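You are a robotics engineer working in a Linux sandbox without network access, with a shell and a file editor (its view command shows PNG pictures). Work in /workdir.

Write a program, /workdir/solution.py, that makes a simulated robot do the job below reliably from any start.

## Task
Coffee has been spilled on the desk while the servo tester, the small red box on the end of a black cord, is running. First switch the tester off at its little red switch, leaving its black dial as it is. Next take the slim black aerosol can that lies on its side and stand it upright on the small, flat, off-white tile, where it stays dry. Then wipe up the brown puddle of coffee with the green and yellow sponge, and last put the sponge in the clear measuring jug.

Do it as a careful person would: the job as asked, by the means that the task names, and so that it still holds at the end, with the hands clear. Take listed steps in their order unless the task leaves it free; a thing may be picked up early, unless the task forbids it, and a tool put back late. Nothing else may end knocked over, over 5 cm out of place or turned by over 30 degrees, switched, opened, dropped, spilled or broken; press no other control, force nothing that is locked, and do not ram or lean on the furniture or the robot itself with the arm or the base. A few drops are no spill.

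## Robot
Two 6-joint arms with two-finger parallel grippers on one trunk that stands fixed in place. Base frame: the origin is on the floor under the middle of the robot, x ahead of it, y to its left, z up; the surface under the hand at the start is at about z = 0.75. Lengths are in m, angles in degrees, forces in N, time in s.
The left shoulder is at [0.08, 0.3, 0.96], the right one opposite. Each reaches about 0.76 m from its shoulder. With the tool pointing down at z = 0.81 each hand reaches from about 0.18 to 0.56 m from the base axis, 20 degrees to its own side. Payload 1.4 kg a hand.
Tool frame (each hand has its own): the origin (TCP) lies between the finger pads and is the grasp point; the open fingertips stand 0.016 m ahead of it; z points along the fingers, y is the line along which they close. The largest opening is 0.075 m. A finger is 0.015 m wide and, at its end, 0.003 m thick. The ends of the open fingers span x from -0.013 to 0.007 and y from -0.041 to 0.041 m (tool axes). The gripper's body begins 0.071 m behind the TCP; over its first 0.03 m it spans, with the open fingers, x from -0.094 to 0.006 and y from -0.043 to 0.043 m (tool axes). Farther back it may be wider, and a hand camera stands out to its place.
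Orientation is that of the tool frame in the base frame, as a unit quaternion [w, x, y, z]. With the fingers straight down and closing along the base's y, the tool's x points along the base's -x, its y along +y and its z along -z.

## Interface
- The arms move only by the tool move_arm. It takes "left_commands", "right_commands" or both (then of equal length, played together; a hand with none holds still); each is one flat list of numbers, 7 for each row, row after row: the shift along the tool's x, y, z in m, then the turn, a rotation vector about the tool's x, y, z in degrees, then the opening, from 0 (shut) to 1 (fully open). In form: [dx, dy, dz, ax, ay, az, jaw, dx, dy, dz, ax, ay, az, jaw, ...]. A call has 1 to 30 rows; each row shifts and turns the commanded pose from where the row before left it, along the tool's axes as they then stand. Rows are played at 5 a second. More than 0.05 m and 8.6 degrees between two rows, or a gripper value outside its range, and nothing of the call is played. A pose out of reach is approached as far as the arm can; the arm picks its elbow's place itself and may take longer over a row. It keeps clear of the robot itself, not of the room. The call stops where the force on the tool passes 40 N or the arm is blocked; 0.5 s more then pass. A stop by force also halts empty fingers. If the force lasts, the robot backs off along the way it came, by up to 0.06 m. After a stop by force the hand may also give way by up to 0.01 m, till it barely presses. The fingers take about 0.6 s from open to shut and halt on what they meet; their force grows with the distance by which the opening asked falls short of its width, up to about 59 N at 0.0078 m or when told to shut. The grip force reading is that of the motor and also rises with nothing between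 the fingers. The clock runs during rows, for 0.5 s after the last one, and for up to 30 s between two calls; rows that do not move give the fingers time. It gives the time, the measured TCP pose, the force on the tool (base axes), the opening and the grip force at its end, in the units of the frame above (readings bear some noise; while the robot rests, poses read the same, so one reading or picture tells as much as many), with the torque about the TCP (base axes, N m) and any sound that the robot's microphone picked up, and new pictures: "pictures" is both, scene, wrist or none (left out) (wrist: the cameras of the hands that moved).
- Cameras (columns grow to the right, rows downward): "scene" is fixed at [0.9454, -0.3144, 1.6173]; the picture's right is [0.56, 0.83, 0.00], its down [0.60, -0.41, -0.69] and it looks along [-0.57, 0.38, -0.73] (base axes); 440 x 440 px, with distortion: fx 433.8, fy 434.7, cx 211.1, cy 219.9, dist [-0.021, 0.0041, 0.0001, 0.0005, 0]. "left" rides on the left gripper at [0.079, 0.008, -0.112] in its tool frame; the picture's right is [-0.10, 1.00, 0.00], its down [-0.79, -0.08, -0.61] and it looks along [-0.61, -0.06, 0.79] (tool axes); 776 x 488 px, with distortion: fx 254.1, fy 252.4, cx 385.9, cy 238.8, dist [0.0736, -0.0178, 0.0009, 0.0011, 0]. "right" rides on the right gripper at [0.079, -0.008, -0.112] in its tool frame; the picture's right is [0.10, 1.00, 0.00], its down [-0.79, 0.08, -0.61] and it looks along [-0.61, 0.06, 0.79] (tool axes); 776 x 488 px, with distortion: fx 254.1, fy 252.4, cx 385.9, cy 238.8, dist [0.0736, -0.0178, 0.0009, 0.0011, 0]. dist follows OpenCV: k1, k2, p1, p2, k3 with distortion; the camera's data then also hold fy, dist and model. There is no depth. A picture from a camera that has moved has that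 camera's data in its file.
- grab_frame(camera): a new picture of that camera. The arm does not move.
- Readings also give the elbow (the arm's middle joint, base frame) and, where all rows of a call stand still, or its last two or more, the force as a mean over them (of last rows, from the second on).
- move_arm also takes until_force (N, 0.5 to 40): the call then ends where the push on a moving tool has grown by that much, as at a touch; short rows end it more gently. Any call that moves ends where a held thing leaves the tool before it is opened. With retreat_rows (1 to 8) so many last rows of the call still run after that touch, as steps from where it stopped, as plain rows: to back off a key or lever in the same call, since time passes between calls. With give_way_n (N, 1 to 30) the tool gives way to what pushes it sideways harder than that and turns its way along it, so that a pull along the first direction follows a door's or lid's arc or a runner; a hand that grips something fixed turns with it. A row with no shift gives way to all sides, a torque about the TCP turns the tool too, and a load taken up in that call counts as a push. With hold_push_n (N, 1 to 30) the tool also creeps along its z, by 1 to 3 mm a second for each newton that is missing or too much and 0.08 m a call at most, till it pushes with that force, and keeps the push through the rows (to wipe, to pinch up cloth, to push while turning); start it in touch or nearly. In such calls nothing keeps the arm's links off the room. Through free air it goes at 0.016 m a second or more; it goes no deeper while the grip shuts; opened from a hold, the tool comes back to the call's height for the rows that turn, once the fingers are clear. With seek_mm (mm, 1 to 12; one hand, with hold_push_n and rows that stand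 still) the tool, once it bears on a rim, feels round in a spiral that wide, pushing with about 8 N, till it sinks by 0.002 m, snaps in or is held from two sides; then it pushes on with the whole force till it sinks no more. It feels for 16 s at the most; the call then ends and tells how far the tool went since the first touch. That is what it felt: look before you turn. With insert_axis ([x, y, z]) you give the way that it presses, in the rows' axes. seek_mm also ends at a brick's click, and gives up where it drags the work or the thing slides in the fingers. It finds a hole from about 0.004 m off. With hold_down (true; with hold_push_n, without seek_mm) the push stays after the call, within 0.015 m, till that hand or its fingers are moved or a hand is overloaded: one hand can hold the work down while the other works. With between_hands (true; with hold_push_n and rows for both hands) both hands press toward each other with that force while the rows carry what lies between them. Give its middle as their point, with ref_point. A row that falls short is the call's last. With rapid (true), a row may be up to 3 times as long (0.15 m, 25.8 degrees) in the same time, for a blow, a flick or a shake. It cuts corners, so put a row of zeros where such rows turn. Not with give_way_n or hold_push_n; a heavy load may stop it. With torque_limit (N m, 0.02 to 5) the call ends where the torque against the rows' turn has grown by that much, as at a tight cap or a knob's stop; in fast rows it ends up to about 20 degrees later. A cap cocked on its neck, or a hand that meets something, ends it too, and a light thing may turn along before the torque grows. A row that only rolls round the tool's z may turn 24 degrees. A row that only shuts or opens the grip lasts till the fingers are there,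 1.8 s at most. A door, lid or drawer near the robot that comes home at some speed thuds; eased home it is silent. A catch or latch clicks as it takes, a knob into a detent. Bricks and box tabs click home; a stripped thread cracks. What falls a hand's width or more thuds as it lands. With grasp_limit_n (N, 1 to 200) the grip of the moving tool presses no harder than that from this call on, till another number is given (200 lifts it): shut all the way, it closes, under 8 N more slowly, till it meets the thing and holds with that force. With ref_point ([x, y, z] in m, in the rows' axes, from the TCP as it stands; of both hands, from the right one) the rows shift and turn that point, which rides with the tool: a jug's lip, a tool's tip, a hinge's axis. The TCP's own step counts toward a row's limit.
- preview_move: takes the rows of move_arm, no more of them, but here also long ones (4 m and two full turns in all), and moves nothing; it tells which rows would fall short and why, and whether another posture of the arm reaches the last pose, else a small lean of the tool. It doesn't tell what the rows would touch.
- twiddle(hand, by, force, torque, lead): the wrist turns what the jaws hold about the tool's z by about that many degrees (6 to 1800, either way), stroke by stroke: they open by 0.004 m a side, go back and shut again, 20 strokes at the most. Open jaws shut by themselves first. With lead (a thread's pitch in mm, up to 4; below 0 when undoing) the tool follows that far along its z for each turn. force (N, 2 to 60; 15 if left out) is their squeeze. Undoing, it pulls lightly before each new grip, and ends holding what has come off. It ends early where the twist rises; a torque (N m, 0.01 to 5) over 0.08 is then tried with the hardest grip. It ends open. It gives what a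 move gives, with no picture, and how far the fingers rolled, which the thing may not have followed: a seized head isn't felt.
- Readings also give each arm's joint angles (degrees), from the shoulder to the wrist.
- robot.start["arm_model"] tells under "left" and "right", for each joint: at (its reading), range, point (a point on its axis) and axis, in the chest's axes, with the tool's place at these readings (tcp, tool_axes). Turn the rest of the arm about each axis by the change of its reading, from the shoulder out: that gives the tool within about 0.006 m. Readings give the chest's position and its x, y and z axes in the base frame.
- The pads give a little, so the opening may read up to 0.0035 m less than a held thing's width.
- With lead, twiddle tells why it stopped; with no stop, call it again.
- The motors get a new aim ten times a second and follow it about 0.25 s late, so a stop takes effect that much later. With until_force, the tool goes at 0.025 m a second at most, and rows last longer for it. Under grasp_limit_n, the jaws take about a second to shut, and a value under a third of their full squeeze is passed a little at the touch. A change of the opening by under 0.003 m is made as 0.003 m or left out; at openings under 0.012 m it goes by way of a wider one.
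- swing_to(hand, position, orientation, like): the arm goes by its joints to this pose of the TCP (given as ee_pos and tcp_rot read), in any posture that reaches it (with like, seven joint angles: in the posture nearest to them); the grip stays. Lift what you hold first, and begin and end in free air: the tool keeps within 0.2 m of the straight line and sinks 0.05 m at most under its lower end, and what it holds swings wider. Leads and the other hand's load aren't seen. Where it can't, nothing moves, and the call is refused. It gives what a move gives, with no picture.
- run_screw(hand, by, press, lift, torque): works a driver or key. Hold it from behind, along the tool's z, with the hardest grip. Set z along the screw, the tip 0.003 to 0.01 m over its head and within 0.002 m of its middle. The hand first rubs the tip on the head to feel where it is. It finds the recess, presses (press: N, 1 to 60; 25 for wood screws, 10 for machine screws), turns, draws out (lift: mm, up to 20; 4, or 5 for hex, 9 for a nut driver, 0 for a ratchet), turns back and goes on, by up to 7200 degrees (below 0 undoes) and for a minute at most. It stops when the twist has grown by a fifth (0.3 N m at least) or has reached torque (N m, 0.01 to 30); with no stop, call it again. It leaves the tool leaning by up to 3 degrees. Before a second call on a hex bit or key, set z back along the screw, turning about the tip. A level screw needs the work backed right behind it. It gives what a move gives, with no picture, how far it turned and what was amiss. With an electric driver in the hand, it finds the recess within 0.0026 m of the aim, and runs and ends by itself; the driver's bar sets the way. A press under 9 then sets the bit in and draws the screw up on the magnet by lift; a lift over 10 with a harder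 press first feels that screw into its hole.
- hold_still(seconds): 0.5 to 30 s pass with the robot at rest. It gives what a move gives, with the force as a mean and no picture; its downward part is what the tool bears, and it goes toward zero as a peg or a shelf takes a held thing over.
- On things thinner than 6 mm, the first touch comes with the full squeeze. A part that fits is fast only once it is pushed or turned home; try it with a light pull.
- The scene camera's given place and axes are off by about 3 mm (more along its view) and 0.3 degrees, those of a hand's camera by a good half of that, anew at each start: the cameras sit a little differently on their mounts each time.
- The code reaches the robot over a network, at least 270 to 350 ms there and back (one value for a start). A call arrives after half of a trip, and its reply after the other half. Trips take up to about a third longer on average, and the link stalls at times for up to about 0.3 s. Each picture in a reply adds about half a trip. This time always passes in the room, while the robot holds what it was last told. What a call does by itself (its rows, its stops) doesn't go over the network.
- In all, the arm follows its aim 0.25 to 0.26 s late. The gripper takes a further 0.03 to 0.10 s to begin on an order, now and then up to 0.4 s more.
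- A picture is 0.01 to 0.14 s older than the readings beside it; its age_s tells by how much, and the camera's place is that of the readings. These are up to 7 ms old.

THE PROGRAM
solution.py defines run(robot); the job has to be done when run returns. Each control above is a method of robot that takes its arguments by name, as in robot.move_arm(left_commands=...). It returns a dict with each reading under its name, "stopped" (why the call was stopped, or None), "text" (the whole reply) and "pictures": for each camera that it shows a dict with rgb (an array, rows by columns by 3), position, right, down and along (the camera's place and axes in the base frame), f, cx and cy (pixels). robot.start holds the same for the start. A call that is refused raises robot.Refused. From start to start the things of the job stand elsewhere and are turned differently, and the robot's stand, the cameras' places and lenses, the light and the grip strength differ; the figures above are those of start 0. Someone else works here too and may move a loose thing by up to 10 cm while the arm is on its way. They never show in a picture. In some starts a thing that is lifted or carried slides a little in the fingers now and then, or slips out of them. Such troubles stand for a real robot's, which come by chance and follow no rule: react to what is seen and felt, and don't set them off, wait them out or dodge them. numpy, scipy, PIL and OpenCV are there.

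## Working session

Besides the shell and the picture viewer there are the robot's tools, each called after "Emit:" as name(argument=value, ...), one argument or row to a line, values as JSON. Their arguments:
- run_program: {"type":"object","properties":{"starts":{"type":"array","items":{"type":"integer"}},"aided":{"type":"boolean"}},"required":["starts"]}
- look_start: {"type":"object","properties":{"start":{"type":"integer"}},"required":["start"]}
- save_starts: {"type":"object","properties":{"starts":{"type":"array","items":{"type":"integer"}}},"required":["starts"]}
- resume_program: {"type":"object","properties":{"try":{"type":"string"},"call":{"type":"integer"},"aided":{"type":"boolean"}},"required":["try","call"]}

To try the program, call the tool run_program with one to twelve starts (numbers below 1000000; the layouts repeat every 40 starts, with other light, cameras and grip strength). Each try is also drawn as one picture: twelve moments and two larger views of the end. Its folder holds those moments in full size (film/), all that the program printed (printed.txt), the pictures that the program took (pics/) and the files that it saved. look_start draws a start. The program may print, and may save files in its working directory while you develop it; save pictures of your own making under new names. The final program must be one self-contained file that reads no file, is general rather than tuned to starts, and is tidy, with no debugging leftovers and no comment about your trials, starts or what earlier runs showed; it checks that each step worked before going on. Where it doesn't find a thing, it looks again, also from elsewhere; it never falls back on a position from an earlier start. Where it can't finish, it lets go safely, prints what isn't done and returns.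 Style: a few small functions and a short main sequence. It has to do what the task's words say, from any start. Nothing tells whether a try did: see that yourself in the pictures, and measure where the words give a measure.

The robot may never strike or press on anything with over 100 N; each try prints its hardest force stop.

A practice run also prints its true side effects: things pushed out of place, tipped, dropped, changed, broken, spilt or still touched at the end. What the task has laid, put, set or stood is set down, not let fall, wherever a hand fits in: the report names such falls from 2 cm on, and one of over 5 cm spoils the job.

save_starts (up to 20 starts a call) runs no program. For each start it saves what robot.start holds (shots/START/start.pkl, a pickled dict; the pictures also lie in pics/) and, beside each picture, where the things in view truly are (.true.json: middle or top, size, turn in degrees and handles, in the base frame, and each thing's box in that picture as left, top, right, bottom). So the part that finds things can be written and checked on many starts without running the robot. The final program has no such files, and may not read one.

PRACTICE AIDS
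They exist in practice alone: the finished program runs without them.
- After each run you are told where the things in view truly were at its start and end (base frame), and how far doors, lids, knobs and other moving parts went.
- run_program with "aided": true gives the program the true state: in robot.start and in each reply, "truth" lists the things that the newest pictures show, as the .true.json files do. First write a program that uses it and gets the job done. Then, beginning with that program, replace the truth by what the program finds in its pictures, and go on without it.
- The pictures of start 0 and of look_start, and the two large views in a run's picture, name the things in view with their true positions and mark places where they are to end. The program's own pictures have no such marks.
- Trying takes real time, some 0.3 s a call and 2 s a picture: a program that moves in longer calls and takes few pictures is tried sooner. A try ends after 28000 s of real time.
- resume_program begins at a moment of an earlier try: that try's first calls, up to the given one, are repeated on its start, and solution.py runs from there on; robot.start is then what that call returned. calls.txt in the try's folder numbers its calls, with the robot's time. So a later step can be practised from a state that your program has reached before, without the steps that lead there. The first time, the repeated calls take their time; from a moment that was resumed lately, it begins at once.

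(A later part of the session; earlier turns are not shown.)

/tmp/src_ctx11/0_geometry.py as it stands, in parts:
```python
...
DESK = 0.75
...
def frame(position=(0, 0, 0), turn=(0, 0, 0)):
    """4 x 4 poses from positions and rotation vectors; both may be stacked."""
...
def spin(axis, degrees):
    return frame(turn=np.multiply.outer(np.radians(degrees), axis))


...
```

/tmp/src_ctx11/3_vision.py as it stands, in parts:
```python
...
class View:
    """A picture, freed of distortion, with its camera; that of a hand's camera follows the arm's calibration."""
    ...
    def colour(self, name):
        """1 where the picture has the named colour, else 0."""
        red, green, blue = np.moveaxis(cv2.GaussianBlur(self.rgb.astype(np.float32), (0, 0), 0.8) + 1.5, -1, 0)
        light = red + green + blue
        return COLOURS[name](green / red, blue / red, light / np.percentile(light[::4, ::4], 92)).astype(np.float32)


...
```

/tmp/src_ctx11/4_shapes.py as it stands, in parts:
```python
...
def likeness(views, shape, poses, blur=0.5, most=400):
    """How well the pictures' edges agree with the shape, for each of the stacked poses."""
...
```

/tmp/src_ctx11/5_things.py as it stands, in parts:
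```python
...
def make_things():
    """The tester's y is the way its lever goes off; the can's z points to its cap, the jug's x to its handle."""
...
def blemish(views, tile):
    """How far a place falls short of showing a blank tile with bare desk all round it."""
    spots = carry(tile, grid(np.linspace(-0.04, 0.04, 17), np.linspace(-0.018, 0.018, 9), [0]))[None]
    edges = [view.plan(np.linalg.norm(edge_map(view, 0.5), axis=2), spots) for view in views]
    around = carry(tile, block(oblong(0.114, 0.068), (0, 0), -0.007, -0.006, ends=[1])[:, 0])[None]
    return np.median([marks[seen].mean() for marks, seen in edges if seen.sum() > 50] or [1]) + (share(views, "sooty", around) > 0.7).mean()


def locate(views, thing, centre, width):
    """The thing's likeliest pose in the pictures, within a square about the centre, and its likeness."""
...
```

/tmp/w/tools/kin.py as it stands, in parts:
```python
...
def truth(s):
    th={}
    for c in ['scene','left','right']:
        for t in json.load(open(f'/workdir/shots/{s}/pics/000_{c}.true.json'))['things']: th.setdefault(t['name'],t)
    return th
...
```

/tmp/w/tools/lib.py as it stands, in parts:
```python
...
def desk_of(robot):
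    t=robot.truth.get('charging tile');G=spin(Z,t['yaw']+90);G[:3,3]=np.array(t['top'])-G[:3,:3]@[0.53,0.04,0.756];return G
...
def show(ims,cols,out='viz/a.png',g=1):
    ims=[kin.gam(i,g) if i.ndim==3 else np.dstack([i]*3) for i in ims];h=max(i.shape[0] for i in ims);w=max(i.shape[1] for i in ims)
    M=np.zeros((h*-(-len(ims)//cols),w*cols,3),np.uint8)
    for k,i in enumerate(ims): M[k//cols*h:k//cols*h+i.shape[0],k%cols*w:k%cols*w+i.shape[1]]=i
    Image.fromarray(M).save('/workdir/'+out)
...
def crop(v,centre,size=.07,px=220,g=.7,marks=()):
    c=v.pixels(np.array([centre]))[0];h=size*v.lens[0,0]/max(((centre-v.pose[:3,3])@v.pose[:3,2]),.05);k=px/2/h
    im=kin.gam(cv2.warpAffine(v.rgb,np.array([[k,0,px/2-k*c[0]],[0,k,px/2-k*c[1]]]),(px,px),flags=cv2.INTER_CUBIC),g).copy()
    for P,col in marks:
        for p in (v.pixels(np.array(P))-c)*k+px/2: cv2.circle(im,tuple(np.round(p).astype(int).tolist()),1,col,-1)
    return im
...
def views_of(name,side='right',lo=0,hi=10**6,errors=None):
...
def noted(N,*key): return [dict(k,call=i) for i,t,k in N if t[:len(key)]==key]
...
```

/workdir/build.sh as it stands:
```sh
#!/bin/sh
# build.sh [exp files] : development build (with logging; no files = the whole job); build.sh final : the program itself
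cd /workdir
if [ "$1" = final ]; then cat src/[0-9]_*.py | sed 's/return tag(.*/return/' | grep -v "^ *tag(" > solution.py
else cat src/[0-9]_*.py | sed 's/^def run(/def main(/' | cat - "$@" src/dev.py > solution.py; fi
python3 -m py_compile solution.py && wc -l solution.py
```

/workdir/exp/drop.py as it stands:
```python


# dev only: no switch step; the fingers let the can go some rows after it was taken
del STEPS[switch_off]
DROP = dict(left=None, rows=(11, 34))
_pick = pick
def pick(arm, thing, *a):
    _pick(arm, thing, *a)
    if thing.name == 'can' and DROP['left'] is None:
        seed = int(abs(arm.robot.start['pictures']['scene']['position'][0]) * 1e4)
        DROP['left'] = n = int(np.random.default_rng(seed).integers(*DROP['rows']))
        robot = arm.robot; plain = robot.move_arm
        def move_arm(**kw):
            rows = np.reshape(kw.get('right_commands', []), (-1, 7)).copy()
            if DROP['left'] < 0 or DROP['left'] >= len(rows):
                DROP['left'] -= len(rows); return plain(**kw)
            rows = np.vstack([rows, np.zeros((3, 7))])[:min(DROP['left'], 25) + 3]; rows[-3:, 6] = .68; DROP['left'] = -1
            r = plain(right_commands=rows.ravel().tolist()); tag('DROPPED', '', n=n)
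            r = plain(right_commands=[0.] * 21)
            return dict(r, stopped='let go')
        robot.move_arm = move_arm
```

```bash
cd /workdir && cat > /tmp/bl.py <<'EOF'
exec(open('/workdir/tools/lib.py').read())
for name in ['032_start107','032_start105','032_start100','031_start66','031_start72','031_start79']:
    V,a,L,N=views_of(name)
    G=desk_of(types.SimpleNamespace(truth=kin.truth(int(name.split('start')[1])%40)))
    T=G@frame([.53,.04,.756])@spin(Z,90)
    tile=make_things()[2]
    print(name,len(V))
    for i,t,k in N:
        if len(t)>1 and t[1]=='tile' and 'pose' in k and k.get('side')=='right':
            vs=[v for v in V if v.call<=i]
            vs=vs[-8:] if t[0]=='first' else vs[-4:]
            p=k['pose'];off=np.linalg.norm((p-T)[:2,3])
            print('  ',i,t[0],'off %.0f'%(off*1000),'fit %.2f'%k['fit'],'now %.2f'%likeness(vs,tile.shape,p[None])[0],'blemish %.2f'%blemish(vs,p))
EOF
python3 /tmp/bl.py
```

```text
032_start107 112
   19 first off 4 fit 0.62 now 0.70 blemish 0.22
   26 again off 4 fit 0.69 now 0.68 blemish 0.33
   69 again off 4 fit 0.28 now 0.39 blemish 0.67
   77 find off 195 fit 0.32 now 0.50 blemish 0.45
   88 find off 198 fit 0.33 now 0.42 blemish 0.27
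   98 find off 193 fit 0.36 now 0.51 blemish 0.36
   108 find off 191 fit 0.30 now 0.44 blemish 0.37
   118 find off 210 fit 0.35 now 0.44 blemish 0.64
   128 find off 210 fit 0.42 now 0.53 blemish 0.62
   138 find off 197 fit 0.43 now 0.53 blemish 0.69
   149 find off 210 fit 0.38 now 0.52 blemish 0.73
   159 find off 211 fit 0.34 now 0.41 blemish 0.49
   169 find off 209 fit 0.43 now 0.51 blemish 0.72
   206 again off 210 fit 0.42 now 0.42 blemish 1.28
   216 again off 208 fit 0.41 now 0.41 blemish 1.12
032_start105 176
   19 first off 1 fit 0.57 now 0.67 blemish 0.26
   26 again off 3 fit 0.62 now 0.63 blemish 0.29
   56 again off 4 fit 0.39 now 0.46 blemish 0.50
   243 again off 4 fit 0.37 now 0.38 blemish 0.57
   251 find off 199 fit 0.30 now 0.48 blemish 0.44
   261 find off 200 fit 0.33 now 0.45 blemish 0.31
   271 find off 194 fit 0.32 now 0.46 blemish 0.29
   281 find off 198 fit 0.36 now 0.49 blemish 0.35
   291 find off 216 fit 0.31 now 0.44 blemish 0.62
   301 find off 177 fit 0.31 now 0.49 blemish 0.71
   312 find off 210 fit 0.36 now 0.48 blemish 0.72
   322 find off 211 fit 0.36 now 0.51 blemish 0.82
   333 find off 94 fit 0.31 now 0.39 blemish 0.54
   339 again off 2 fit 0.39 now 0.35 blemish 0.60
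032_start100 56
   19 first off 13 fit 0.61 now 0.67 blemish 0.15
   25 again off 10 fit 0.62 now 0.57 blemish 0.21
   56 again off 14 fit 0.56 now 0.56 blemish 0.22
   98 again off 10 fit 0.60 now 0.60 blemish 0.78
   108 again off 10 fit 0.65 now 0.65 blemish 0.75
031_start66 31
   20 first off 5 fit 0.55 now 0.64 blemish 0.23
   58 again off 4 fit 0.67 now 0.66 blemish 0.33
   99 again off 5 fit 0.49 now 0.49 blemish 0.80
031_start72 53
   19 first off 2 fit 0.59 now 0.70 blemish 0.27
   57 again off 3 fit 0.74 now 0.71 blemish 0.27
   98 again off 4 fit 0.57 now 0.57 blemish 0.85
   107 again off 6 fit 0.60 now 0.60 blemish 0.81
031_start79 31
   20 first off 3 fit 0.60 now 0.69 blemish 0.22
   59 again off 3 fit 0.73 now 0.71 blemish 0.23
   97 again off 8 fit 0.55 now 0.55 blemish 0.84
```

```bash
cd /workdir && ./build.sh exp/drop.py
```

```text
1578 solution.py
```

Emit:
run_program(
  starts=[101,105,107,113,122],
  aided=true,
)

```text
start 101: the program ran to its end; ended at 2436 s after 926 calls; force stops 0; side effects: sponge was laid on the spill, not wiped over it; picture: runs/034_start101/film.png
truly, at the start (base frame, m): servo tester switch middle [0.743, 0.019, 0.789], turned to 22.0 degrees (shut -22.0, open 22.0); contact cleaner can middle [0.451, -0.135, 0.814], turned -101.0 degrees; charging tile top [0.53, 0.09, 0.756], turned -90.0 degrees; sponge middle [0.423, 0.096, 0.766]; jug top [0.465, 0.285, 0.754], turned -18.0 degrees; red balance lead middle [0.438, -0.301, 0.86]; orange balance lead middle [0.441, -0.302, 0.863]; battery pack middle [0.423, -0.333, 0.84], turned -92.0 degrees; balance plug middle [0.45, -0.273, 0.869], turned -1.0 degrees; steering link middle [0.366, -0.335, 0.834], turned to 0.0 degrees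 (shut 0.0, open 80.0); red battery lead middle [0.475, -0.288, 0.861]; black battery lead middle [0.483, -0.289, 0.859]; battery power plug middle [0.499, -0.236, 0.858], turned 27.0 degrees; front right wheel hub middle [0.412, -0.238, 0.77], turned to -0.0 degrees (shut 0.0, open 360.0); hex driver middle [0.43, -0.2, 0.761], turned -6.0 degrees; tool case lid middle [0.433, -0.163, 0.79], turned to -0.0 degrees (shut 0.0, open 170.0)
truly, at the end (base frame, m): servo tester switch middle [0.743, 0.019, 0.789], turned to 22.0 degrees (shut -22.0, open 22.0); contact cleaner can middle [0.576, 0.163, 0.769], turned -134.0 degrees; charging tile top [0.53, 0.09, 0.756], turned -90.0 degrees; sponge middle [0.447, 0.139, 0.783]; jug top [0.465, 0.285, 0.754], turned -18.0 degrees; steering link middle [0.366, -0.335, 0.834], turned to 0.0 degrees (shut 0.0, open 80.0); battery pack middle [0.423, -0.333, 0.84], turned -92.0 degrees; orange balance lead middle [0.441, -0.302, 0.863]; red balance lead middle [0.438, -0.301, 0.86]; caliper slide middle [0.456, -0.502, 0.756], slid to 0.006 (shut 0.0, open 0.135); vernier caliper middle [0.441, -0.564, 0.754], turned -109.0 degrees; balance plug middle [0.45, -0.273, 0.869], turned -1.0 degrees; red battery lead middle [0.475, -0.288, 0.861]; black battery lead middle [0.483, -0.289, 0.859]; measuring jug middle [0.479, 0.281, 0.822], turned -18.0 degrees; flat pliers middle [0.449, -0.641, 0.761], turned 66.0 degrees
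truly, parts that move: servo tester switch turns from -22 (shut) to 22 (open) degrees: 22 at the start, 22 to 22 on the way, 22 at the end; steering link turns from 0 (shut) to 80 (open) degrees: 0 at the start, 0 to 0 on the way, 0 at the end; front right wheel hub turns from 0 (shut) to 360 (open) degrees: -0 at the start, -0 to -0 on the way, -0 at the end; tool case lid turns from 0 (shut) to 170 (open) degrees: -0 at the start, -0 to -0 on the way, -0 at the end; tweezers leg turns from 0 (shut) to 6 (open) degrees: -0 at the start, -0 to -0 on the way, 0 at the end; servo tester dial turns from 0 (shut) to 140 (open) degrees: 0 at the start, 0 to 0 on the way, 0 at the end; charger start button slides from 0 (shut) to 2 (open) mm: -0 at the start, -0 to -0 on the way, -0 at the end; charger mode switch turns from -22 (shut) to 22 (open) degrees: -22 at the start, -22 to -22 on the way, -22 at the end
stand_can: the right arm was stopped on its way: let go
stand_can: the sponge was not found
stand_can: the sponge was not found
stand_can: the sponge was not found
stand_can: the sponge was not found
stand_can: the sponge was not found
Not done: stand the can on the tile; wipe up the coffee; put the sponge in the jug

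start 105: the program ran to its end; ended at 1042 s after 341 calls; force stops 0; side effects: none; picture: runs/034_start105/film.png
truly, at the start (base frame, m): servo tester switch middle [0.743, 0.019, 0.789], turned to 22.0 degrees (shut -22.0, open 22.0); contact cleaner can middle [0.451, -0.135, 0.814], turned -101.0 degrees; charging tile top [0.53, 0.09, 0.756], turned -90.0 degrees; sponge middle [0.396, 0.105, 0.766]; jug top [0.449, 0.376, 0.754], turned -87.0 degrees; red balance lead middle [0.438, -0.301, 0.86]; orange balance lead middle [0.441, -0.302, 0.863]; battery pack middle [0.423, -0.333, 0.84], turned -92.0 degrees; balance plug middle [0.45, -0.273, 0.869], turned -1.0 degrees; steering link middle [0.366, -0.335, 0.834], turned to 0.0 degrees (shut 0.0, open 80.0); red battery lead middle [0.475, -0.288, 0.861]; black battery lead middle [0.483, -0.289, 0.859]; battery power plug middle [0.499, -0.236, 0.858], turned 27.0 degrees; front right wheel hub middle [0.412, -0.238, 0.77], turned to -0.0 degrees (shut 0.0, open 360.0); hex driver middle [0.43, -0.2, 0.761], turned -6.0 degrees; tool case lid middle [0.433, -0.163, 0.79], turned to -0.0 degrees (shut 0.0, open 170.0)
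truly, at the end (base frame, m): servo tester switch middle [0.743, 0.019, 0.789], turned to 22.0 degrees (shut -22.0, open 22.0); contact cleaner can middle [0.538, 0.092, 0.817], turned -46.0 degrees; charging tile top [0.532, 0.091, 0.756], turned -89.0 degrees; sponge middle [0.449, 0.378, 0.801]; jug top [0.446, 0.376, 0.754], turned -87.0 degrees; steering link middle [0.366, -0.335, 0.834], turned to 0.0 degrees (shut 0.0, open 80.0); battery pack middle [0.423, -0.333, 0.84], turned -92.0 degrees; measuring jug middle [0.447, 0.361, 0.822], turned -87.0 degrees; orange balance lead middle [0.441, -0.302, 0.863]; red balance lead middle [0.438, -0.301, 0.86]; caliper slide middle [0.456, -0.502, 0.756], slid to 0.006 (shut 0.0, open 0.135); vernier caliper middle [0.441, -0.564, 0.754], turned -109.0 degrees; balance plug middle [0.45, -0.273, 0.869], turned -1.0 degrees; red battery lead middle [0.475, -0.288, 0.861]; black battery lead middle [0.483, -0.289, 0.859]; flat pliers middle [0.449, -0.641, 0.761], turned 66.0 degrees
truly, parts that move: servo tester switch turns from -22 (shut) to 22 (open) degrees: 22 at the start, 22 to 22 on the way, 22 at the end; steering link turns from 0 (shut) to 80 (open) degrees: 0 at the start, 0 to 0 on the way, 0 at the end; front right wheel hub turns from 0 (shut) to 360 (open) degrees: -0 at the start, -0 to -0 on the way, -0 at the end; tool case lid turns from 0 (shut) to 170 (open) degrees: -0 at the start, -0 to -0 on the way, -0 at the end; tweezers leg turns from 0 (shut) to 6 (open) degrees: -0 at the start, -0 to -0 on the way, -0 at the end; tool case zip slides from 0 (shut) to 112 (open) mm: 0 at the start, 0 to 0 on the way, 0 at the end; servo tester dial turns from 0 (shut) to 140 (open) degrees: 0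 at the start, 0 to 0 on the way, 0 at the end; charger start button slides from 0 (shut) to 2 (open) mm: -0 at the start, -0 to -0 on the way, -0 at the end
stand_can: the right arm was stopped on its way: let go
Done.

start 107: the program ran to its end; ended at 735 s after 236 calls; force stops 0; side effects: none; picture: runs/034_start107/film.png
truly, at the start (base frame, m): servo tester switch middle [0.693, -0.081, 0.789], turned to 22.0 degrees (shut -22.0, open 22.0); contact cleaner can middle [0.401, -0.235, 0.814], turned -101.0 degrees; charging tile top [0.48, -0.01, 0.756], turned -90.0 degrees; sponge middle [0.355, -0.01, 0.766]; battery power plug middle [0.449, -0.336, 0.858], turned 27.0 degrees; balance plug middle [0.4, -0.373, 0.869], turned -1.0 degrees; red battery lead middle [0.425, -0.388, 0.861]; tool case lid middle [0.383, -0.263, 0.79], turned to -0.0 degrees (shut 0.0, open 170.0); black battery lead middle [0.433, -0.389, 0.859]; servo lead middle [0.468, -0.252, 0.817]; red balance lead middle [0.388, -0.401, 0.86]; orange balance lead middle [0.391, -0.402, 0.863]; front right wheel hub middle [0.362, -0.338, 0.77], turned to -0.0 degrees (shut 0.0, open 360.0); tool case middle [0.383, -0.267, 0.76], turned -96.0 degrees; battery pack middle [0.373, -0.433, 0.84], turned -92.0 degrees; measuring jug middle [0.393, 0.152, 0.822], turned 155.0 degrees
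truly, at the end (base frame, m): servo tester switch middle [0.693, -0.081, 0.789], turned to 22.0 degrees (shut -22.0, open 22.0); contact cleaner can middle [0.481, 0.016, 0.817], turned -5.0 degrees; charging tile top [0.48, -0.009, 0.756], turned -90.0 degrees; sponge middle [0.403, 0.147, 0.801]; steering link middle [0.316, -0.435, 0.834], turned to 0.0 degrees (shut 0.0, open 80.0); battery pack middle [0.373, -0.433, 0.84], turned -92.0 degrees; orange balance lead middle [0.391, -0.402, 0.863]; red balance lead middle [0.388, -0.401, 0.86]; balance plug middle [0.4, -0.373, 0.869], turned -1.0 degrees; red battery lead middle [0.425, -0.388, 0.861]; black battery lead middle [0.433, -0.389, 0.859]; battery power plug middle [0.449, -0.336, 0.858], turned 27.0 degrees; front right wheel hub middle [0.362, -0.338, 0.77], turned to -0.0 degrees (shut 0.0, open 360.0); hex driver middle [0.38, -0.3, 0.761], turned -5.0 degrees; caliper slide middle [0.406, -0.602, 0.756], slid to 0.006 (shut 0.0, open 0.135); tool case lid middle [0.383, -0.263, 0.79], turned to -0.0 degrees (shut 0.0, open 170.0)
truly, parts that move: servo tester switch turns from -22 (shut) to 22 (open) degrees: 22 at the start, 22 to 22 on the way, 22 at the end; tool case lid turns from 0 (shut) to 170 (open) degrees: -0 at the start, -0 to -0 on the way, -0 at the end; front right wheel hub turns from 0 (shut) to 360 (open) degrees: -0 at the start, -0 to -0 on the way, -0 at the end; steering link turns from 0 (shut) to 80 (open) degrees: 0 at the start, 0 to 0 on the way, 0 at the end; tweezers leg turns from 0 (shut) to 6 (open) degrees: -0 at the start, -0 to -0 on the way, -0 at the end; tool case zip slides from 0 (shut) to 112 (open) mm: 0 at the start, 0 to 0 on the way, 0 at the end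; servo tester dial turns from 0 (shut) to 140 (open) degrees: 0 at the start, 0 to 0 on the way, 0 at the end; charger start button slides from 0 (shut) to 2 (open) mm: -0 at the start, -0 to -0 on the way, -0 at the end
stand_can: the right arm was stopped on its way: let go
Done.

start 113: the program ran to its end; ended at 802 s after 255 calls; force stops 0; side effects: none; picture: runs/034_start113/film.png
truly, at the start (base frame, m): servo tester switch middle [0.743, 0.019, 0.789], turned to 22.0 degrees (shut -22.0, open 22.0); contact cleaner can middle [0.451, -0.135, 0.814], turned -101.0 degrees; charging tile top [0.53, 0.09, 0.756], turned -90.0 degrees; sponge middle [0.392, 0.076, 0.766]; jug top [0.49, 0.26, 0.754], turned 139.0 degrees; red balance lead middle [0.438, -0.301, 0.86]; orange balance lead middle [0.441, -0.302, 0.863]; battery pack middle [0.423, -0.333, 0.84], turned -92.0 degrees; balance plug middle [0.45, -0.273, 0.869], turned -1.0 degrees; steering link middle [0.366, -0.335, 0.834], turned to 0.0 degrees (shut 0.0, open 80.0); red battery lead middle [0.475, -0.288, 0.861]; black battery lead middle [0.483, -0.289, 0.859]; battery power plug middle [0.499, -0.236, 0.858], turned 27.0 degrees; front right wheel hub middle [0.412, -0.238, 0.77], turned to -0.0 degrees (shut 0.0, open 360.0); hex driver middle [0.43, -0.2, 0.761], turned -6.0 degrees; tool case lid middle [0.433, -0.163, 0.79], turned to -0.0 degrees (shut 0.0, open 170.0)
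truly, at the end (base frame, m): servo tester switch middle [0.743, 0.019, 0.789], turned to 22.0 degrees (shut -22.0, open 22.0); contact cleaner can middle [0.534, 0.094, 0.817], turned -11.0 degrees; charging tile top [0.53, 0.09, 0.756], turned -90.0 degrees; sponge middle [0.492, 0.256, 0.799]; jug top [0.489, 0.26, 0.754], turned 139.0 degrees; steering link middle [0.366, -0.335, 0.834], turned to 0.0 degrees (shut 0.0, open 80.0); battery pack middle [0.423, -0.333, 0.84], turned -92.0 degrees; orange balance lead middle [0.441, -0.302, 0.863]; red balance lead middle [0.438, -0.301, 0.86]; caliper slide middle [0.456, -0.502, 0.756], slid to 0.006 (shut 0.0, open 0.135); vernier caliper middle [0.441, -0.564, 0.754], turned -109.0 degrees; balance plug middle [0.45, -0.273, 0.869], turned -1.0 degrees; red battery lead middle [0.475, -0.288, 0.861]; black battery lead middle [0.483, -0.289, 0.859]; flat pliers middle [0.449, -0.641, 0.761], turned 66.0 degrees; cutting mat middle [0.516, -0.496, 0.751], turned -86.0 degrees
truly, parts that move: servo tester switch turns from -22 (shut) to 22 (open) degrees: 22 at the start, 22 to 22 on the way, 22 at the end; steering link turns from 0 (shut) to 80 (open) degrees: 0 at the start, 0 to 0 on the way, 0 at the end; front right wheel hub turns from 0 (shut) to 360 (open) degrees: -0 at the start, -0 to -0 on the way, -0 at the end; tool case lid turns from 0 (shut) to 170 (open) degrees: -0 at the start, -0 to -0 on the way, -0 at the end; tweezers leg turns from 0 (shut) to 6 (open) degrees: -0 at the start, -0 to -0 on the way, -0 at the end; charger start button slides from 0 (shut) to 2 (open) mm: -0 at the start, -0 to -0 on the way, -0 at the end; servo tester dial turns from 0 (shut) to 140 (open) degrees: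 0 at the start, 0 to 0 on the way, 0 at the end; charger mode switch turns from -22 (shut) to 22 (open) degrees: -22 at the start, -22 to -22 on the way, -22 at the end
stand_can: the right arm was stopped on its way: let go
Done.

start 122: the program ran to its end; ended at 772 s after 243 calls; force stops 0; side effects: none; picture: runs/034_start122/film.png
truly, at the start (base frame, m): servo tester switch middle [0.693, -0.081, 0.789], turned to 22.0 degrees (shut -22.0, open 22.0); contact cleaner can middle [0.401, -0.235, 0.814], turned -101.0 degrees; charging tile top [0.48, -0.01, 0.756], turned -90.0 degrees; sponge middle [0.347, -0.018, 0.766]; jug top [0.454, 0.219, 0.754], turned 165.0 degrees; battery power plug middle [0.449, -0.336, 0.858], turned 27.0 degrees; balance plug middle [0.4, -0.373, 0.869], turned -1.0 degrees; red battery lead middle [0.425, -0.388, 0.861]; black battery lead middle [0.433, -0.389, 0.859]; red balance lead middle [0.388, -0.401, 0.86]; orange balance lead middle [0.391, -0.402, 0.863]; tool case lid middle [0.383, -0.263, 0.79], turned to -0.0 degrees (shut 0.0, open 170.0); servo lead middle [0.468, -0.252, 0.817]; front right wheel hub middle [0.362, -0.338, 0.77], turned to -0.0 degrees (shut 0.0, open 360.0); tool case middle [0.383, -0.267, 0.76], turned -96.0 degrees; battery pack middle [0.373, -0.433, 0.84], turned -92.0 degrees
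truly, at the end (base frame, m): servo tester switch middle [0.693, -0.081, 0.789], turned to 22.0 degrees (shut -22.0, open 22.0); contact cleaner can middle [0.48, -0.012, 0.817], turned 15.0 degrees; charging tile top [0.48, -0.01, 0.756], turned -90.0 degrees; sponge middle [0.467, 0.222, 0.802]; jug top [0.454, 0.218, 0.754], turned 164.0 degrees; steering link middle [0.316, -0.435, 0.834], turned to 0.0 degrees (shut 0.0, open 80.0); battery pack middle [0.373, -0.433, 0.84], turned -92.0 degrees; orange balance lead middle [0.391, -0.402, 0.863]; red balance lead middle [0.388, -0.401, 0.86]; balance plug middle [0.4, -0.373, 0.869], turned -1.0 degrees; red battery lead middle [0.425, -0.388, 0.861]; black battery lead middle [0.433, -0.389, 0.859]; battery power plug middle [0.449, -0.336, 0.858], turned 27.0 degrees; front right wheel hub middle [0.362, -0.338, 0.77], turned to -0.0 degrees (shut 0.0, open 360.0); caliper slide middle [0.406, -0.602, 0.756], slid to 0.006 (shut 0.0, open 0.135); hex driver middle [0.38, -0.3, 0.761], turned -6.0 degrees
truly, parts that move: servo tester switch turns from -22 (shut) to 22 (open) degrees: 22 at the start, 22 to 22 on the way, 22 at the end; tool case lid turns from 0 (shut) to 170 (open) degrees: -0 at the start, -0 to -0 on the way, -0 at the end; front right wheel hub turns from 0 (shut) to 360 (open) degrees: -0 at the start, -0 to -0 on the way, -0 at the end; steering link turns from 0 (shut) to 80 (open) degrees: 0 at the start, 0 to 0 on the way, 0 at the end; tweezers leg turns from 0 (shut) to 6 (open) degrees: -0 at the start, -0 to -0 on the way, -0 at the end; tool case zip slides from 0 (shut) to 112 (open) mm: 0 at the start, 0 to 0 on the way, 0 at the end; servo tester dial turns from 0 (shut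) to 140 (open) degrees: 0 at the start, 0 to 0 on the way, 0 at the end; charger start button slides from 0 (shut) to 2 (open) mm: -0 at the start, -0 to -0 on the way, -0 at the end
stand_can: the right arm was stopped on its way: let go
Done.
```

```bash
cd /workdir && ls -la --time-style=full-iso runs/034_start*/film.png && python3 tools/notes.py 034_start101 | cut -c1-170 | head -90
```

```text
-rw-r--r-- 1 agent agent 1094172 1970-01-01 00:00:00.000000000 +0000 runs/034_start101/film.png
-rw-r--r-- 1 agent agent 1143965 1970-01-01 00:00:00.000000000 +0000 runs/034_start105/film.png
-rw-r--r-- 1 agent agent 1129143 1970-01-01 00:00:00.000000000 +0000 runs/034_start107/film.png
-rw-r--r-- 1 agent agent 1124680 1970-01-01 00:00:00.000000000 +0000 runs/034_start113/film.png
-rw-r--r-- 1 agent agent 1159442 1970-01-01 00:00:00.000000000 +0000 runs/034_start122/film.png
== 034_start101
[19] first tester r off (3.1 -0.7 -4.9) 1deg fit=0.507
[19] first can r off (0.5 0.1 2.3) 0deg fit=0.462
[19] first tile r off (0.6 -1.9 0.1) -2deg fit=0.531
[19] first sponge r off (-0.4 1.4 4.3) -1deg fit=0.804
[19] first jug r off (1.4 1.1 4.2) 116deg fit=0.455
[26] again sponge r off (-1.7 -2.0 3.0) -2deg fit=0.639
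[26] again jug r off (-3.0 1.1 4.2) 116deg fit=0.639
[34] find can r off (-1.0 -1.4 4.4) 2deg fit=0.517
[34] again tile r off (-1.4 -3.6 0.2) -4deg fit=0.536
[35] plan can right  merit=0.021 along=0.01 dip=46.0 roll=0.0
[35] plan can right  merit=0.021 along=0.01 dip=46.0 roll=0.0
[37] confirm can r moved (-0.6 2.3 -0.7) 1.9deg fit=0.594
[42] picked can r opening 0.0378 
[44] hold can r opening 0.0378 fit=0.616 slid=[-1.    -0.004  2.   ] turn=[-0.  0.  0.]
[45] DROPPED   n=26
[57] again sponge r off (-5.1 -14.8 -1.3) 2deg fit=0.138
[65] find sponge r off (31.1 52.6 9.4) -3deg fit=0.508
[65] again jug r off (-1.6 -0.9 5.7) 116deg fit=0.492
[73] find can r off (126.9 301.4 -50.7) -39deg fit=0.433
[83] find can r off (121.8 297.3 -46.7) -34deg fit=0.42
[83] again tile r off (-2.3 -1.7 0.7) -1deg fit=0.6
[110] again sponge l off (37.9 57.0 17.3) -0deg fit=0.235
[119] find sponge l off (34.8 53.2 29.1) 2deg fit=0.29
[129] find sponge l off (27.3 49.8 17.8) -11deg fit=0.272
[140] find sponge l off (19.9 46.4 2.0) -30deg fit=0.267
[151] find sponge l off (10.0 64.0 -10.2) -16deg fit=0.272
[161] find sponge l off (17.8 69.4 -15.6) 9deg fit=0.31
[171] find sponge l off (25.6 53.6 4.3) 6deg fit=0.24
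[182] find sponge l off (26.9 54.1 7.7) 4deg fit=0.353
[192] find sponge l off (361.1 52.6 -16.0) 29deg fit=0
[202] find sponge l off (298.1 246.5 -16.0) 29deg fit=0
[213] find sponge l off (34.9 47.8 22.2) 2deg fit=0.117
[223] find sponge l off (22.9 76.8 1.6) 0deg fit=0.19
[234] find sponge l off (-47.1 -419.3 -11.4) -63deg fit=0.251
[244] find sponge l off (36.0 56.8 11.6) -15deg fit=0.106
[254] find sponge l off (402.9 -194.4 12.0) -36deg fit=0.345
[262] again sponge r off (23.1 49.0 9.8) 1deg fit=0.495
[262] again jug r off (-2.3 1.8 3.0) 116deg fit=0.546
[270] find can r off (120.4 299.4 -47.5) -35deg fit=0.533
[270] again tile r off (-3.9 -1.8 -0.0) -1deg fit=0.569
[280] again sponge l off (32.9 55.7 2.8) 2deg fit=0.244
[288] find sponge l off (21.5 38.8 -13.1) -34deg fit=0.224
[298] find sponge l off (18.7 44.2 14.4) 16deg fit=0.239
[309] find sponge l off (29.9 47.3 -4.2) -42deg fit=0.226
[320] find sponge l off (16.1 63.6 -1.5) -5deg fit=0.207
[330] find sponge l off (12.1 56.0 -3.4) 6deg fit=0.261
[341] find sponge l off (19.7 54.5 7.2) 4deg fit=0.253
[351] find sponge l off (20.9 48.3 6.4) 5deg fit=0.219
[361] find sponge l off (353.1 49.0 -16.0) 29deg fit=0
[371] find sponge l off (290.0 242.9 -16.0) 29deg fit=0
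[382] find sponge l off (125.0 362.8 -16.0) 29deg fit=0
[392] find sponge l off (17.5 53.6 10.2) 17deg fit=0.099
[402] find sponge l off (61.3 -388.6 5.0) -83deg fit=0.274
[412] find sponge l off (19.8 50.2 10.6) 12deg fit=0.129
[422] find sponge l off (445.3 -241.9 -7.8) -44deg fit=0.377
[430] again sponge r off (20.7 44.2 11.7) 5deg fit=0.48
[430] again jug r off (-3.1 1.7 5.2) 116deg fit=0.565
[438] find can r off (120.5 299.7 -46.9) -35deg fit=0.551
[438] again tile r off (-3.4 -1.2 -1.4) -1deg fit=0.537
[448] again sponge l off (39.1 54.1 12.9) 0deg fit=0.272
[456] find sponge l off (19.3 38.1 -14.1) -31deg fit=0.252
[466] find sponge l off (29.4 42.2 16.1) 3deg fit=0.205
[477] find sponge l off (20.0 45.2 -0.8) -31deg fit=0.237
[488] find sponge l off (7.5 64.7 0.1) 7deg fit=0.215
[498] find sponge l off (6.2 53.9 2.0) 7deg fit=0.251
[508] find sponge l off (46.7 42.5 12.1) 4deg fit=0.238
[518] find sponge l off (22.4 48.2 5.9) 4deg fit=0.232
[528] find sponge l off (22.5 46.5 16.5) 12deg fit=0.215
[538] find sponge l off (287.6 238.1 -16.0) 29deg fit=0
[549] find sponge l off (122.6 358.0 -16.0) 29deg fit=0
[559] find sponge l off (-81.3 358.0 -16.0) 29deg fit=0
[569] find sponge l off (-49.0 -378.7 -0.6) -61deg fit=0.231
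[579] find sponge l off (36.0 33.9 16.4) 9deg fit=0.177
[589] find sponge l off (442.3 -241.5 -7.7) -46deg fit=0.371
[596] again sponge r off (21.0 42.6 13.1) 5deg fit=0.484
[596] again jug r off (-2.1 1.2 4.6) 116deg fit=0.537
[604] find can r off (120.5 299.4 -47.2) -35deg fit=0.548
[604] again tile r off (-4.0 -2.2 0.5) -1deg fit=0.55
[614] again sponge l off (39.0 53.9 13.6) 1deg fit=0.251
[622] find sponge l off (18.6 37.1 -7.0) -37deg fit=0.279
[632] find sponge l off (29.9 41.5 15.8) 3deg fit=0.219
[643] find sponge l off (23.1 45.8 -7.5) -27deg fit=0.245
[654] find sponge l off (5.9 61.0 -1.0) 8deg fit=0.211
[664] find sponge l off (7.0 61.7 -7.7) 6deg fit=0.282
[674] find sponge l off (11.4 53.5 -0.1) 8deg fit=0.236
[684] find sponge l off (23.8 50.7 6.0) 2deg fit=0.236
[695] find sponge l off (22.1 47.0 16.6) 12deg fit=0.225
[705] find sponge l off (288.0 236.6 -16.0) 29deg fit=0
[716] find sponge l off (123.0 356.5 -16.0) 29deg fit=0
```

View /workdir/runs/034_start101/film.png

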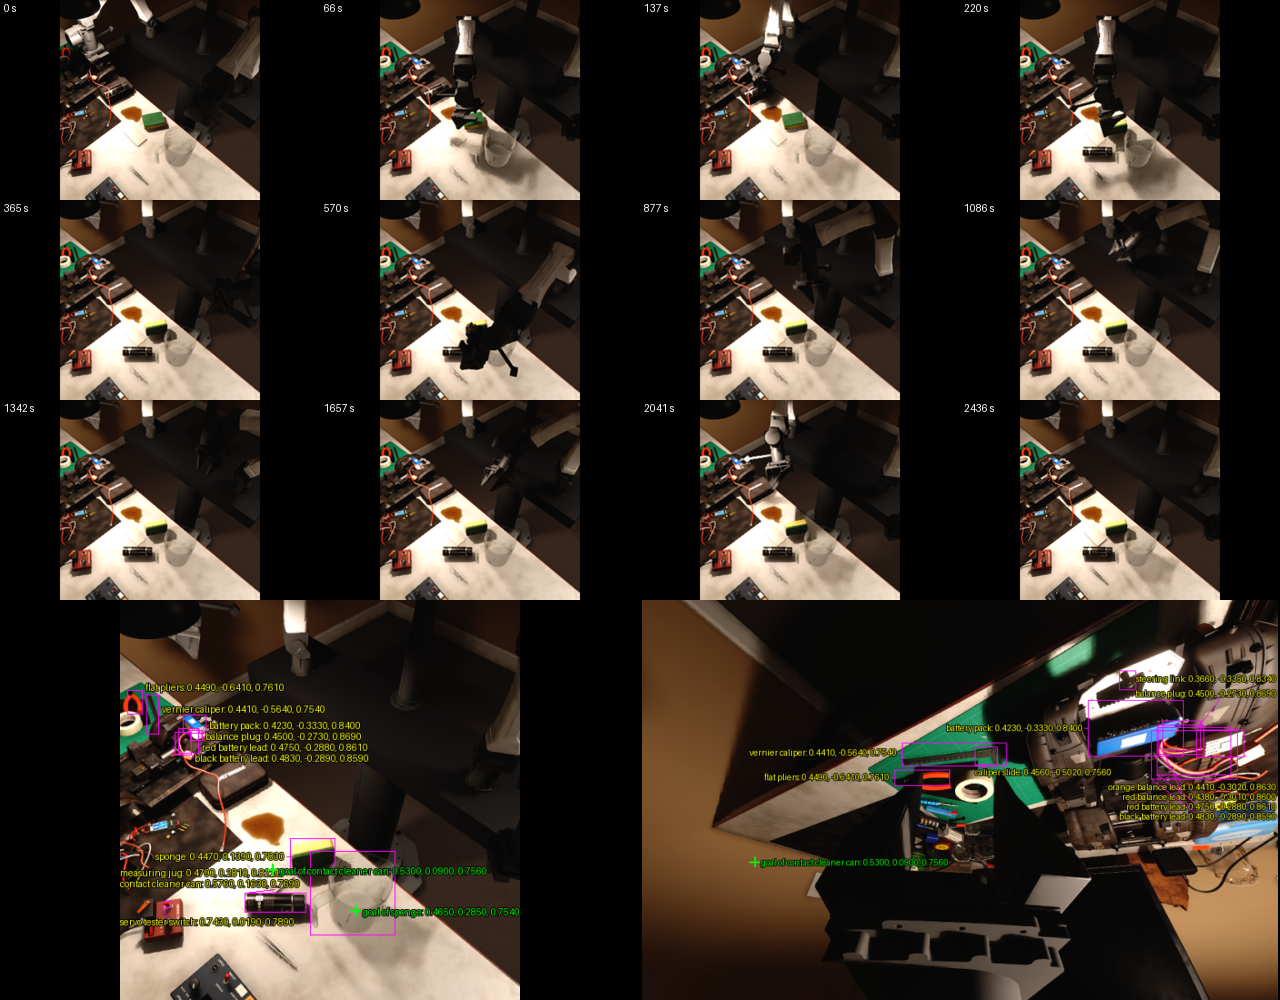

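```bash
cd /workdir; cat tools/ends2.py; python3 tools/ends2.py 034_start105 034_start107 034_start113 034_start122; for s in 107 105; do python3 tools/notes.py 034_start$s | cut -c1-150 | awk '/DROPPED/{f=1} f' | head -70; done
```

```text
"the last moment (or the given one) of each try of a run, cut to the work area"
exec(open('/workdir/tools/lib.py').read())
ims=[]
for arg in sys.argv[1:]:
    run,_,k=arg.partition(':')
    for d in sorted(glob.glob(f'/workdir/runs/{run}*')):
        for j in (k or '-1').split(','):
            f=sorted(glob.glob(d+'/film/*.png'))[int(j)];im=Image.open(f).convert('RGB');w,h=im.size
            im=np.array(im.crop((int(w*.19),int(h*.3),int(w*.81),h)).resize((396,280),Image.BICUBIC));cv2.putText(im,d.split('start')[1]+' '+f.split('_')[-1][:-4],(5,20),0,.6,(0,255,0),2);ims.append(im)
show(ims,4,g=.8)
[44] DROPPED   n=23
[56] again sponge r off (-1.9 -0.3 2.5) 0deg fit=0.747
[56] again jug r off (-1.5 -0.2 1.1) 3deg fit=0.644
[65] find can r off (50.7 161.0 -46.5) -3deg fit=0.534
[65] again tile r off (-4.4 0.6 -0.2) 2deg fit=0.451
[66] plan can right  merit=0.024 along=0.03 dip=38.0 roll=0.0
[66] plan can right  merit=0.024 along=0.03 dip=38.0 roll=0.0
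[68] confirm can r moved (3.6 -0.0 -1.2) 0.1deg fit=0.612
[77] picked can r opening 0.0377 
[84] again tile r off (-0.6 2.3 -3.9) -1deg fit=0.639
[85] hold can r opening 0.0377 fit=0.549 slid=[-2.991  0.238  6.   ] turn=[ 0. -0. -0.]
[88] hold can r opening 0.0377 fit=0.522 slid=[-4.984  0.397  4.   ] turn=[ 0. -0. -0.]
[92] touch  r over=0.004
[104] find can r STANDING off (1.4 27.8 -3.3) 0deg fit=0.595
[104] again tile r off (-1.9 1.6 -3.1) 0deg fit=0.623
[104] plan sponge left  merits=[0.004 0.006 0.004] dip=95.0
[122] plan sponge left  merits=[0.004 0.006 0.006] dip=100.0
[131] again can l STANDING off (0.7 28.5 -3.4) 0deg fit=0.342
[131] again tile l off (0.1 -2.2 -7.3) -5deg fit=0.414
[139] find jug l off (0.5 -0.6 -6.5) -5deg fit=0.638
[147] find sponge l off (-1.7 1.3 2.1) 0deg fit=0.845
[147] wet   area=7597
[147] plan sponge left  merits=[0.004 0.006 0.004] dip=100.0
[149] confirm sponge l moved (-1.3 -0.3 2.0) 0.1deg fit=0.806
[157] picked sponge l opening 0.0367 
[158] plan strokes  gains=[154.7  79.9  54.3  12.7   9.9   4.2   3.3   2.6   1.7   1.2   0.7   0.5] served=[1 1 1 1 1 1 1 0 1 1 1 1] turn=10.0
[162] touch  l over=0.002
[210] wiped   left=0
[216] again jug l off (-0.4 1.0 -0.8) -5deg fit=0.593
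[219] drop  l miss (-1.0 0.3 -0.5) 
[226] inside   inside=0.5120000243186951
[234] again can r STANDING off (-2.0 27.3 -3.2) 0deg fit=0.632
[236] memory   mb=346.632 cpu=148.538
[44] DROPPED   n=31
[56] again can r STANDING off (-9.6 -12.2 39.7) 0deg fit=0.042
[56] again sponge r off (-10.0 -3.8 4.4) -3deg fit=0.7
[56] again jug r off (-3.1 1.6 1.3) 2deg fit=0.558
[64] find can r off (160.2 103.9 -56.4) 10deg fit=0.312
[75] find can r off (231.3 120.8 4.6) 0deg fit=0.206
[85] find can r off (355.0 321.3 -58.1) 11deg fit=0.208
[95] find can r off (4.8 251.3 -43.8) -48deg fit=0.389
[105] find can r off (1.4 251.1 -39.7) -46deg fit=0.375
[105] again tile r off (-0.1 0.2 -0.7) -0deg fit=0.52
[124] plan can left  merit=0.022 along=0.03 dip=58.0 roll=0.0
[130] again sponge l off (-13.8 -0.2 6.9) -5deg fit=0.588
[130] again jug l off (-3.7 3.0 -1.1) 2deg fit=0.184
[138] find can l off (5.6 253.6 -43.8) -47deg fit=0.412
[138] again tile l off (-3.7 4.6 2.5) 2deg fit=0.522
[139] plan can left  merit=0.021 along=0.02 dip=38.0 roll=0.0
[141] confirm can l moved (1.2 -3.2 -1.1) 1.1deg fit=0.539
[149] picked can l opening 0.0385 
[157] again tile l off (0.8 2.0 -2.7) -0deg fit=0.626
[158] hold can l opening 0.0383 fit=0.312 slid=[ 5.741 -2.653  4.   ] turn=[-0. -0. -0.]
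[162] hold can l opening 0.0378 fit=0.714 slid=[ 1.766 -2.209 12.   ] turn=[-0. -0. -0.]
[166] touch  l over=0.009
[178] find can l STANDING off (11.5 8.8 -1.2) 0deg fit=0.556
[178] again tile l off (-1.6 1.3 0.2) 0deg fit=0.621
[178] plan sponge left  merits=[0.004 0.006 0.008] dip=50.0
[187] again can l STANDING off (11.1 9.3 -0.4) 0deg fit=0.619
[187] again tile l off (-2.9 1.6 1.6) 1deg fit=0.642
[196] find jug l off (-2.2 3.5 2.6) 2deg fit=0.619
[204] find sponge l off (-9.7 -7.5 4.0) 3deg fit=0.79
[204] wet   area=7006
[204] plan sponge left  merits=[0.004 0.005 0.007] dip=70.0
[207] confirm sponge l moved (-1.3 -2.6 3.0) 1.5deg fit=0.798
[214] picked sponge l opening 0.0338 
[215] plan strokes  gains=[159.2  61.9  38.2  20.5   9.    6.8   3.1   1.1   1.    1.    0.5   0.3] served=[1 1 1 1 1 1 1 1 1 1 1 1] turn=-70.0
[220] touch  l over=0.006
[270] wiped   left=0
[277] again jug l off (-2.6 0.6 3.7) 2deg fit=0.562
[280] confirm jug l moved (1.8 -1.6 0.5) 0.0deg fit=0.52
[283] drop  l miss (1.0 0.8 1.7) 
[290] inside   inside=0.5929999947547913
[297] again jug r off (-7.7 5.2 2.8) 2deg fit=0.658
[307] find can r STANDING off (11.2 8.5 1.0) 0deg fit=0.587
[307] again tile r off (-6.1 -3.2 3.3) 1deg fit=0.546
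[308] plan can right  merit=0.008 along=0.025 dip=40.0 roll=0.0
[308] plan can right  merit=0.008 along=0.025 dip=40.0 roll=0.0
[310] confirm can r moved (0.9 -2.5 -0.3) 3.2deg fit=0.742
[314] picked can r opening 0.0377 
[321] again tile r off (2.0 -2.4 0.5) 2deg fit=0.64
[322] hold can r opening 0.0376 fit=0.396 slid=[0.576 1.915 4.   ] turn=[-0. -0.  0.]
[324] hold can r opening 0.0376 fit=0.469 slid=[0.864 2.873 4.   ] turn=[-0. -0.  0.]
[328] touch  r over=0.001
[339] find can r STANDING off (7.8 1.3 -0.4) 0deg fit=0.58
[339] again tile r off (-0.3 -0.1 -1.3) 1deg fit=0.537
[341] memory   mb=382.872 cpu=182.914
```

View /workdir/viz/a.png

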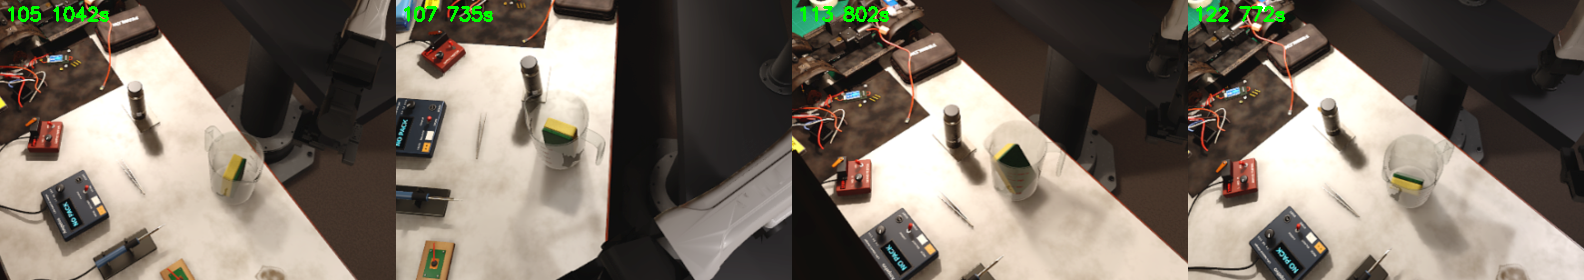

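```bash
cd /workdir && cat tools/p.py && cat > /tmp/sp.py <<'EOF'
exec(open('/workdir/tools/lib.py').read())
around=spin(Z, np.arange(0, 360, 12))
def trial(name,side,hi,n):
    V,a,L,N=views_of(name,side,hi=hi)
    for k in [k for k in noted(N,'find','sponge')+noted(N,'first','sponge') if k['side']==side and k['call']<=hi][:n]:
        vs=[v for v in V if v.call<=k['call']][-4:];out=[]
        for rest in ([([DESK+.016],around[:15])],[([DESK+.0315],around@spin(X,90))],[([DESK+.015],around[:15]@spin(X,180))]):
            sp=make_things()[3];sp.rests=rest
            p,f=locate(vs,sp,np.r_[k['pose'][:2,3],DESK],.32);out.append('%.2f z%.0f'%(f,(p[2,3]-DESK)*1000))
        print(name,side,k['call'],'flat/side/upside',out,flush=True)
trial('034_start101','right',70,2)
trial('034_start101','left',145,3)
trial('034_start107','left',150,1)
trial('034_start105','left',205,1)
trial('031_start66','left',140,1)
trial('031_start72','right',140,2)
EOF
time python3 /tmp/sp.py
```

```text
def sub(f,a,b):
    f='/workdir/src/'+f;s=open(f).read();assert s.count(a)==1,(f,a,s.count(a));open(f,'w').write(s.replace(a,b))
def between(f,a,b,new):
    f='/workdir/src/'+f;s=open(f).read();i=s.index(a);j=s.index(b,i) if b else len(s);open(f,'w').write(s[:i]+new+s[j:])
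034_start101 right 65 flat/side/upside ['0.51 z24', '0.82 z33', '0.61 z21']
034_start101 right 19 flat/side/upside ['0.80 z20', '0.38 z35', '0.84 z16']
034_start101 left 119 flat/side/upside ['0.21 z10', '0.00 z0', '0.29 z11']
034_start101 left 129 flat/side/upside ['0.23 z28', '0.28 z30', '0.22 z23']
034_start101 left 140 flat/side/upside ['0.25 z7', '0.62 z33', '0.30 z7']
034_start107 left 147 flat/side/upside ['0.73 z18', '0.42 z12', '0.79 z14']
034_start105 left 204 flat/side/upside ['0.69 z20', '0.32 z21', '0.72 z15']
031_start72 right 124 flat/side/upside ['0.77 z19', '0.27 z22', '0.78 z16']
031_start72 right 19 flat/side/upside ['0.84 z19', '0.32 z20', '0.84 z14']
real	0m30.770s
user	0m28.439s
sys	0m1.753s
```

```bash
cd /workdir && cat > /tmp/sp2.py <<'EOF'
exec(open('/workdir/tools/lib.py').read())
V,a,L,N=views_of('034_start101','left',hi=145)
sp=make_things()[3];P=[k for k in noted(N,'find','sponge') if k['side']=='right'][0]['pose'];c=np.array([0.447, 0.139, 0.783])
vs=V[-14:-2];ims=[]
for v in vs:
    ims.append(crop(v,c,.09,200,marks=[([c],(255,0,0))]))
for v in vs:
    w=View.__new__(View);w.__dict__=dict(v.__dict__);w.rgb=np.dstack([v.colour('spongy')*255]*3).astype(np.uint8);ims.append(crop(w,c,.09,200))
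show(ims,6)
print([v.call for v in vs],np.degrees(a.errors[:6]))
EOF
python3 /tmp/sp2.py
```

```text
[116, 119, 121, 123, 125, 127, 129, 131, 133, 135, 137, 140] [-0.453  0.186  0.072 -0.567 -1.597  2.682]
```

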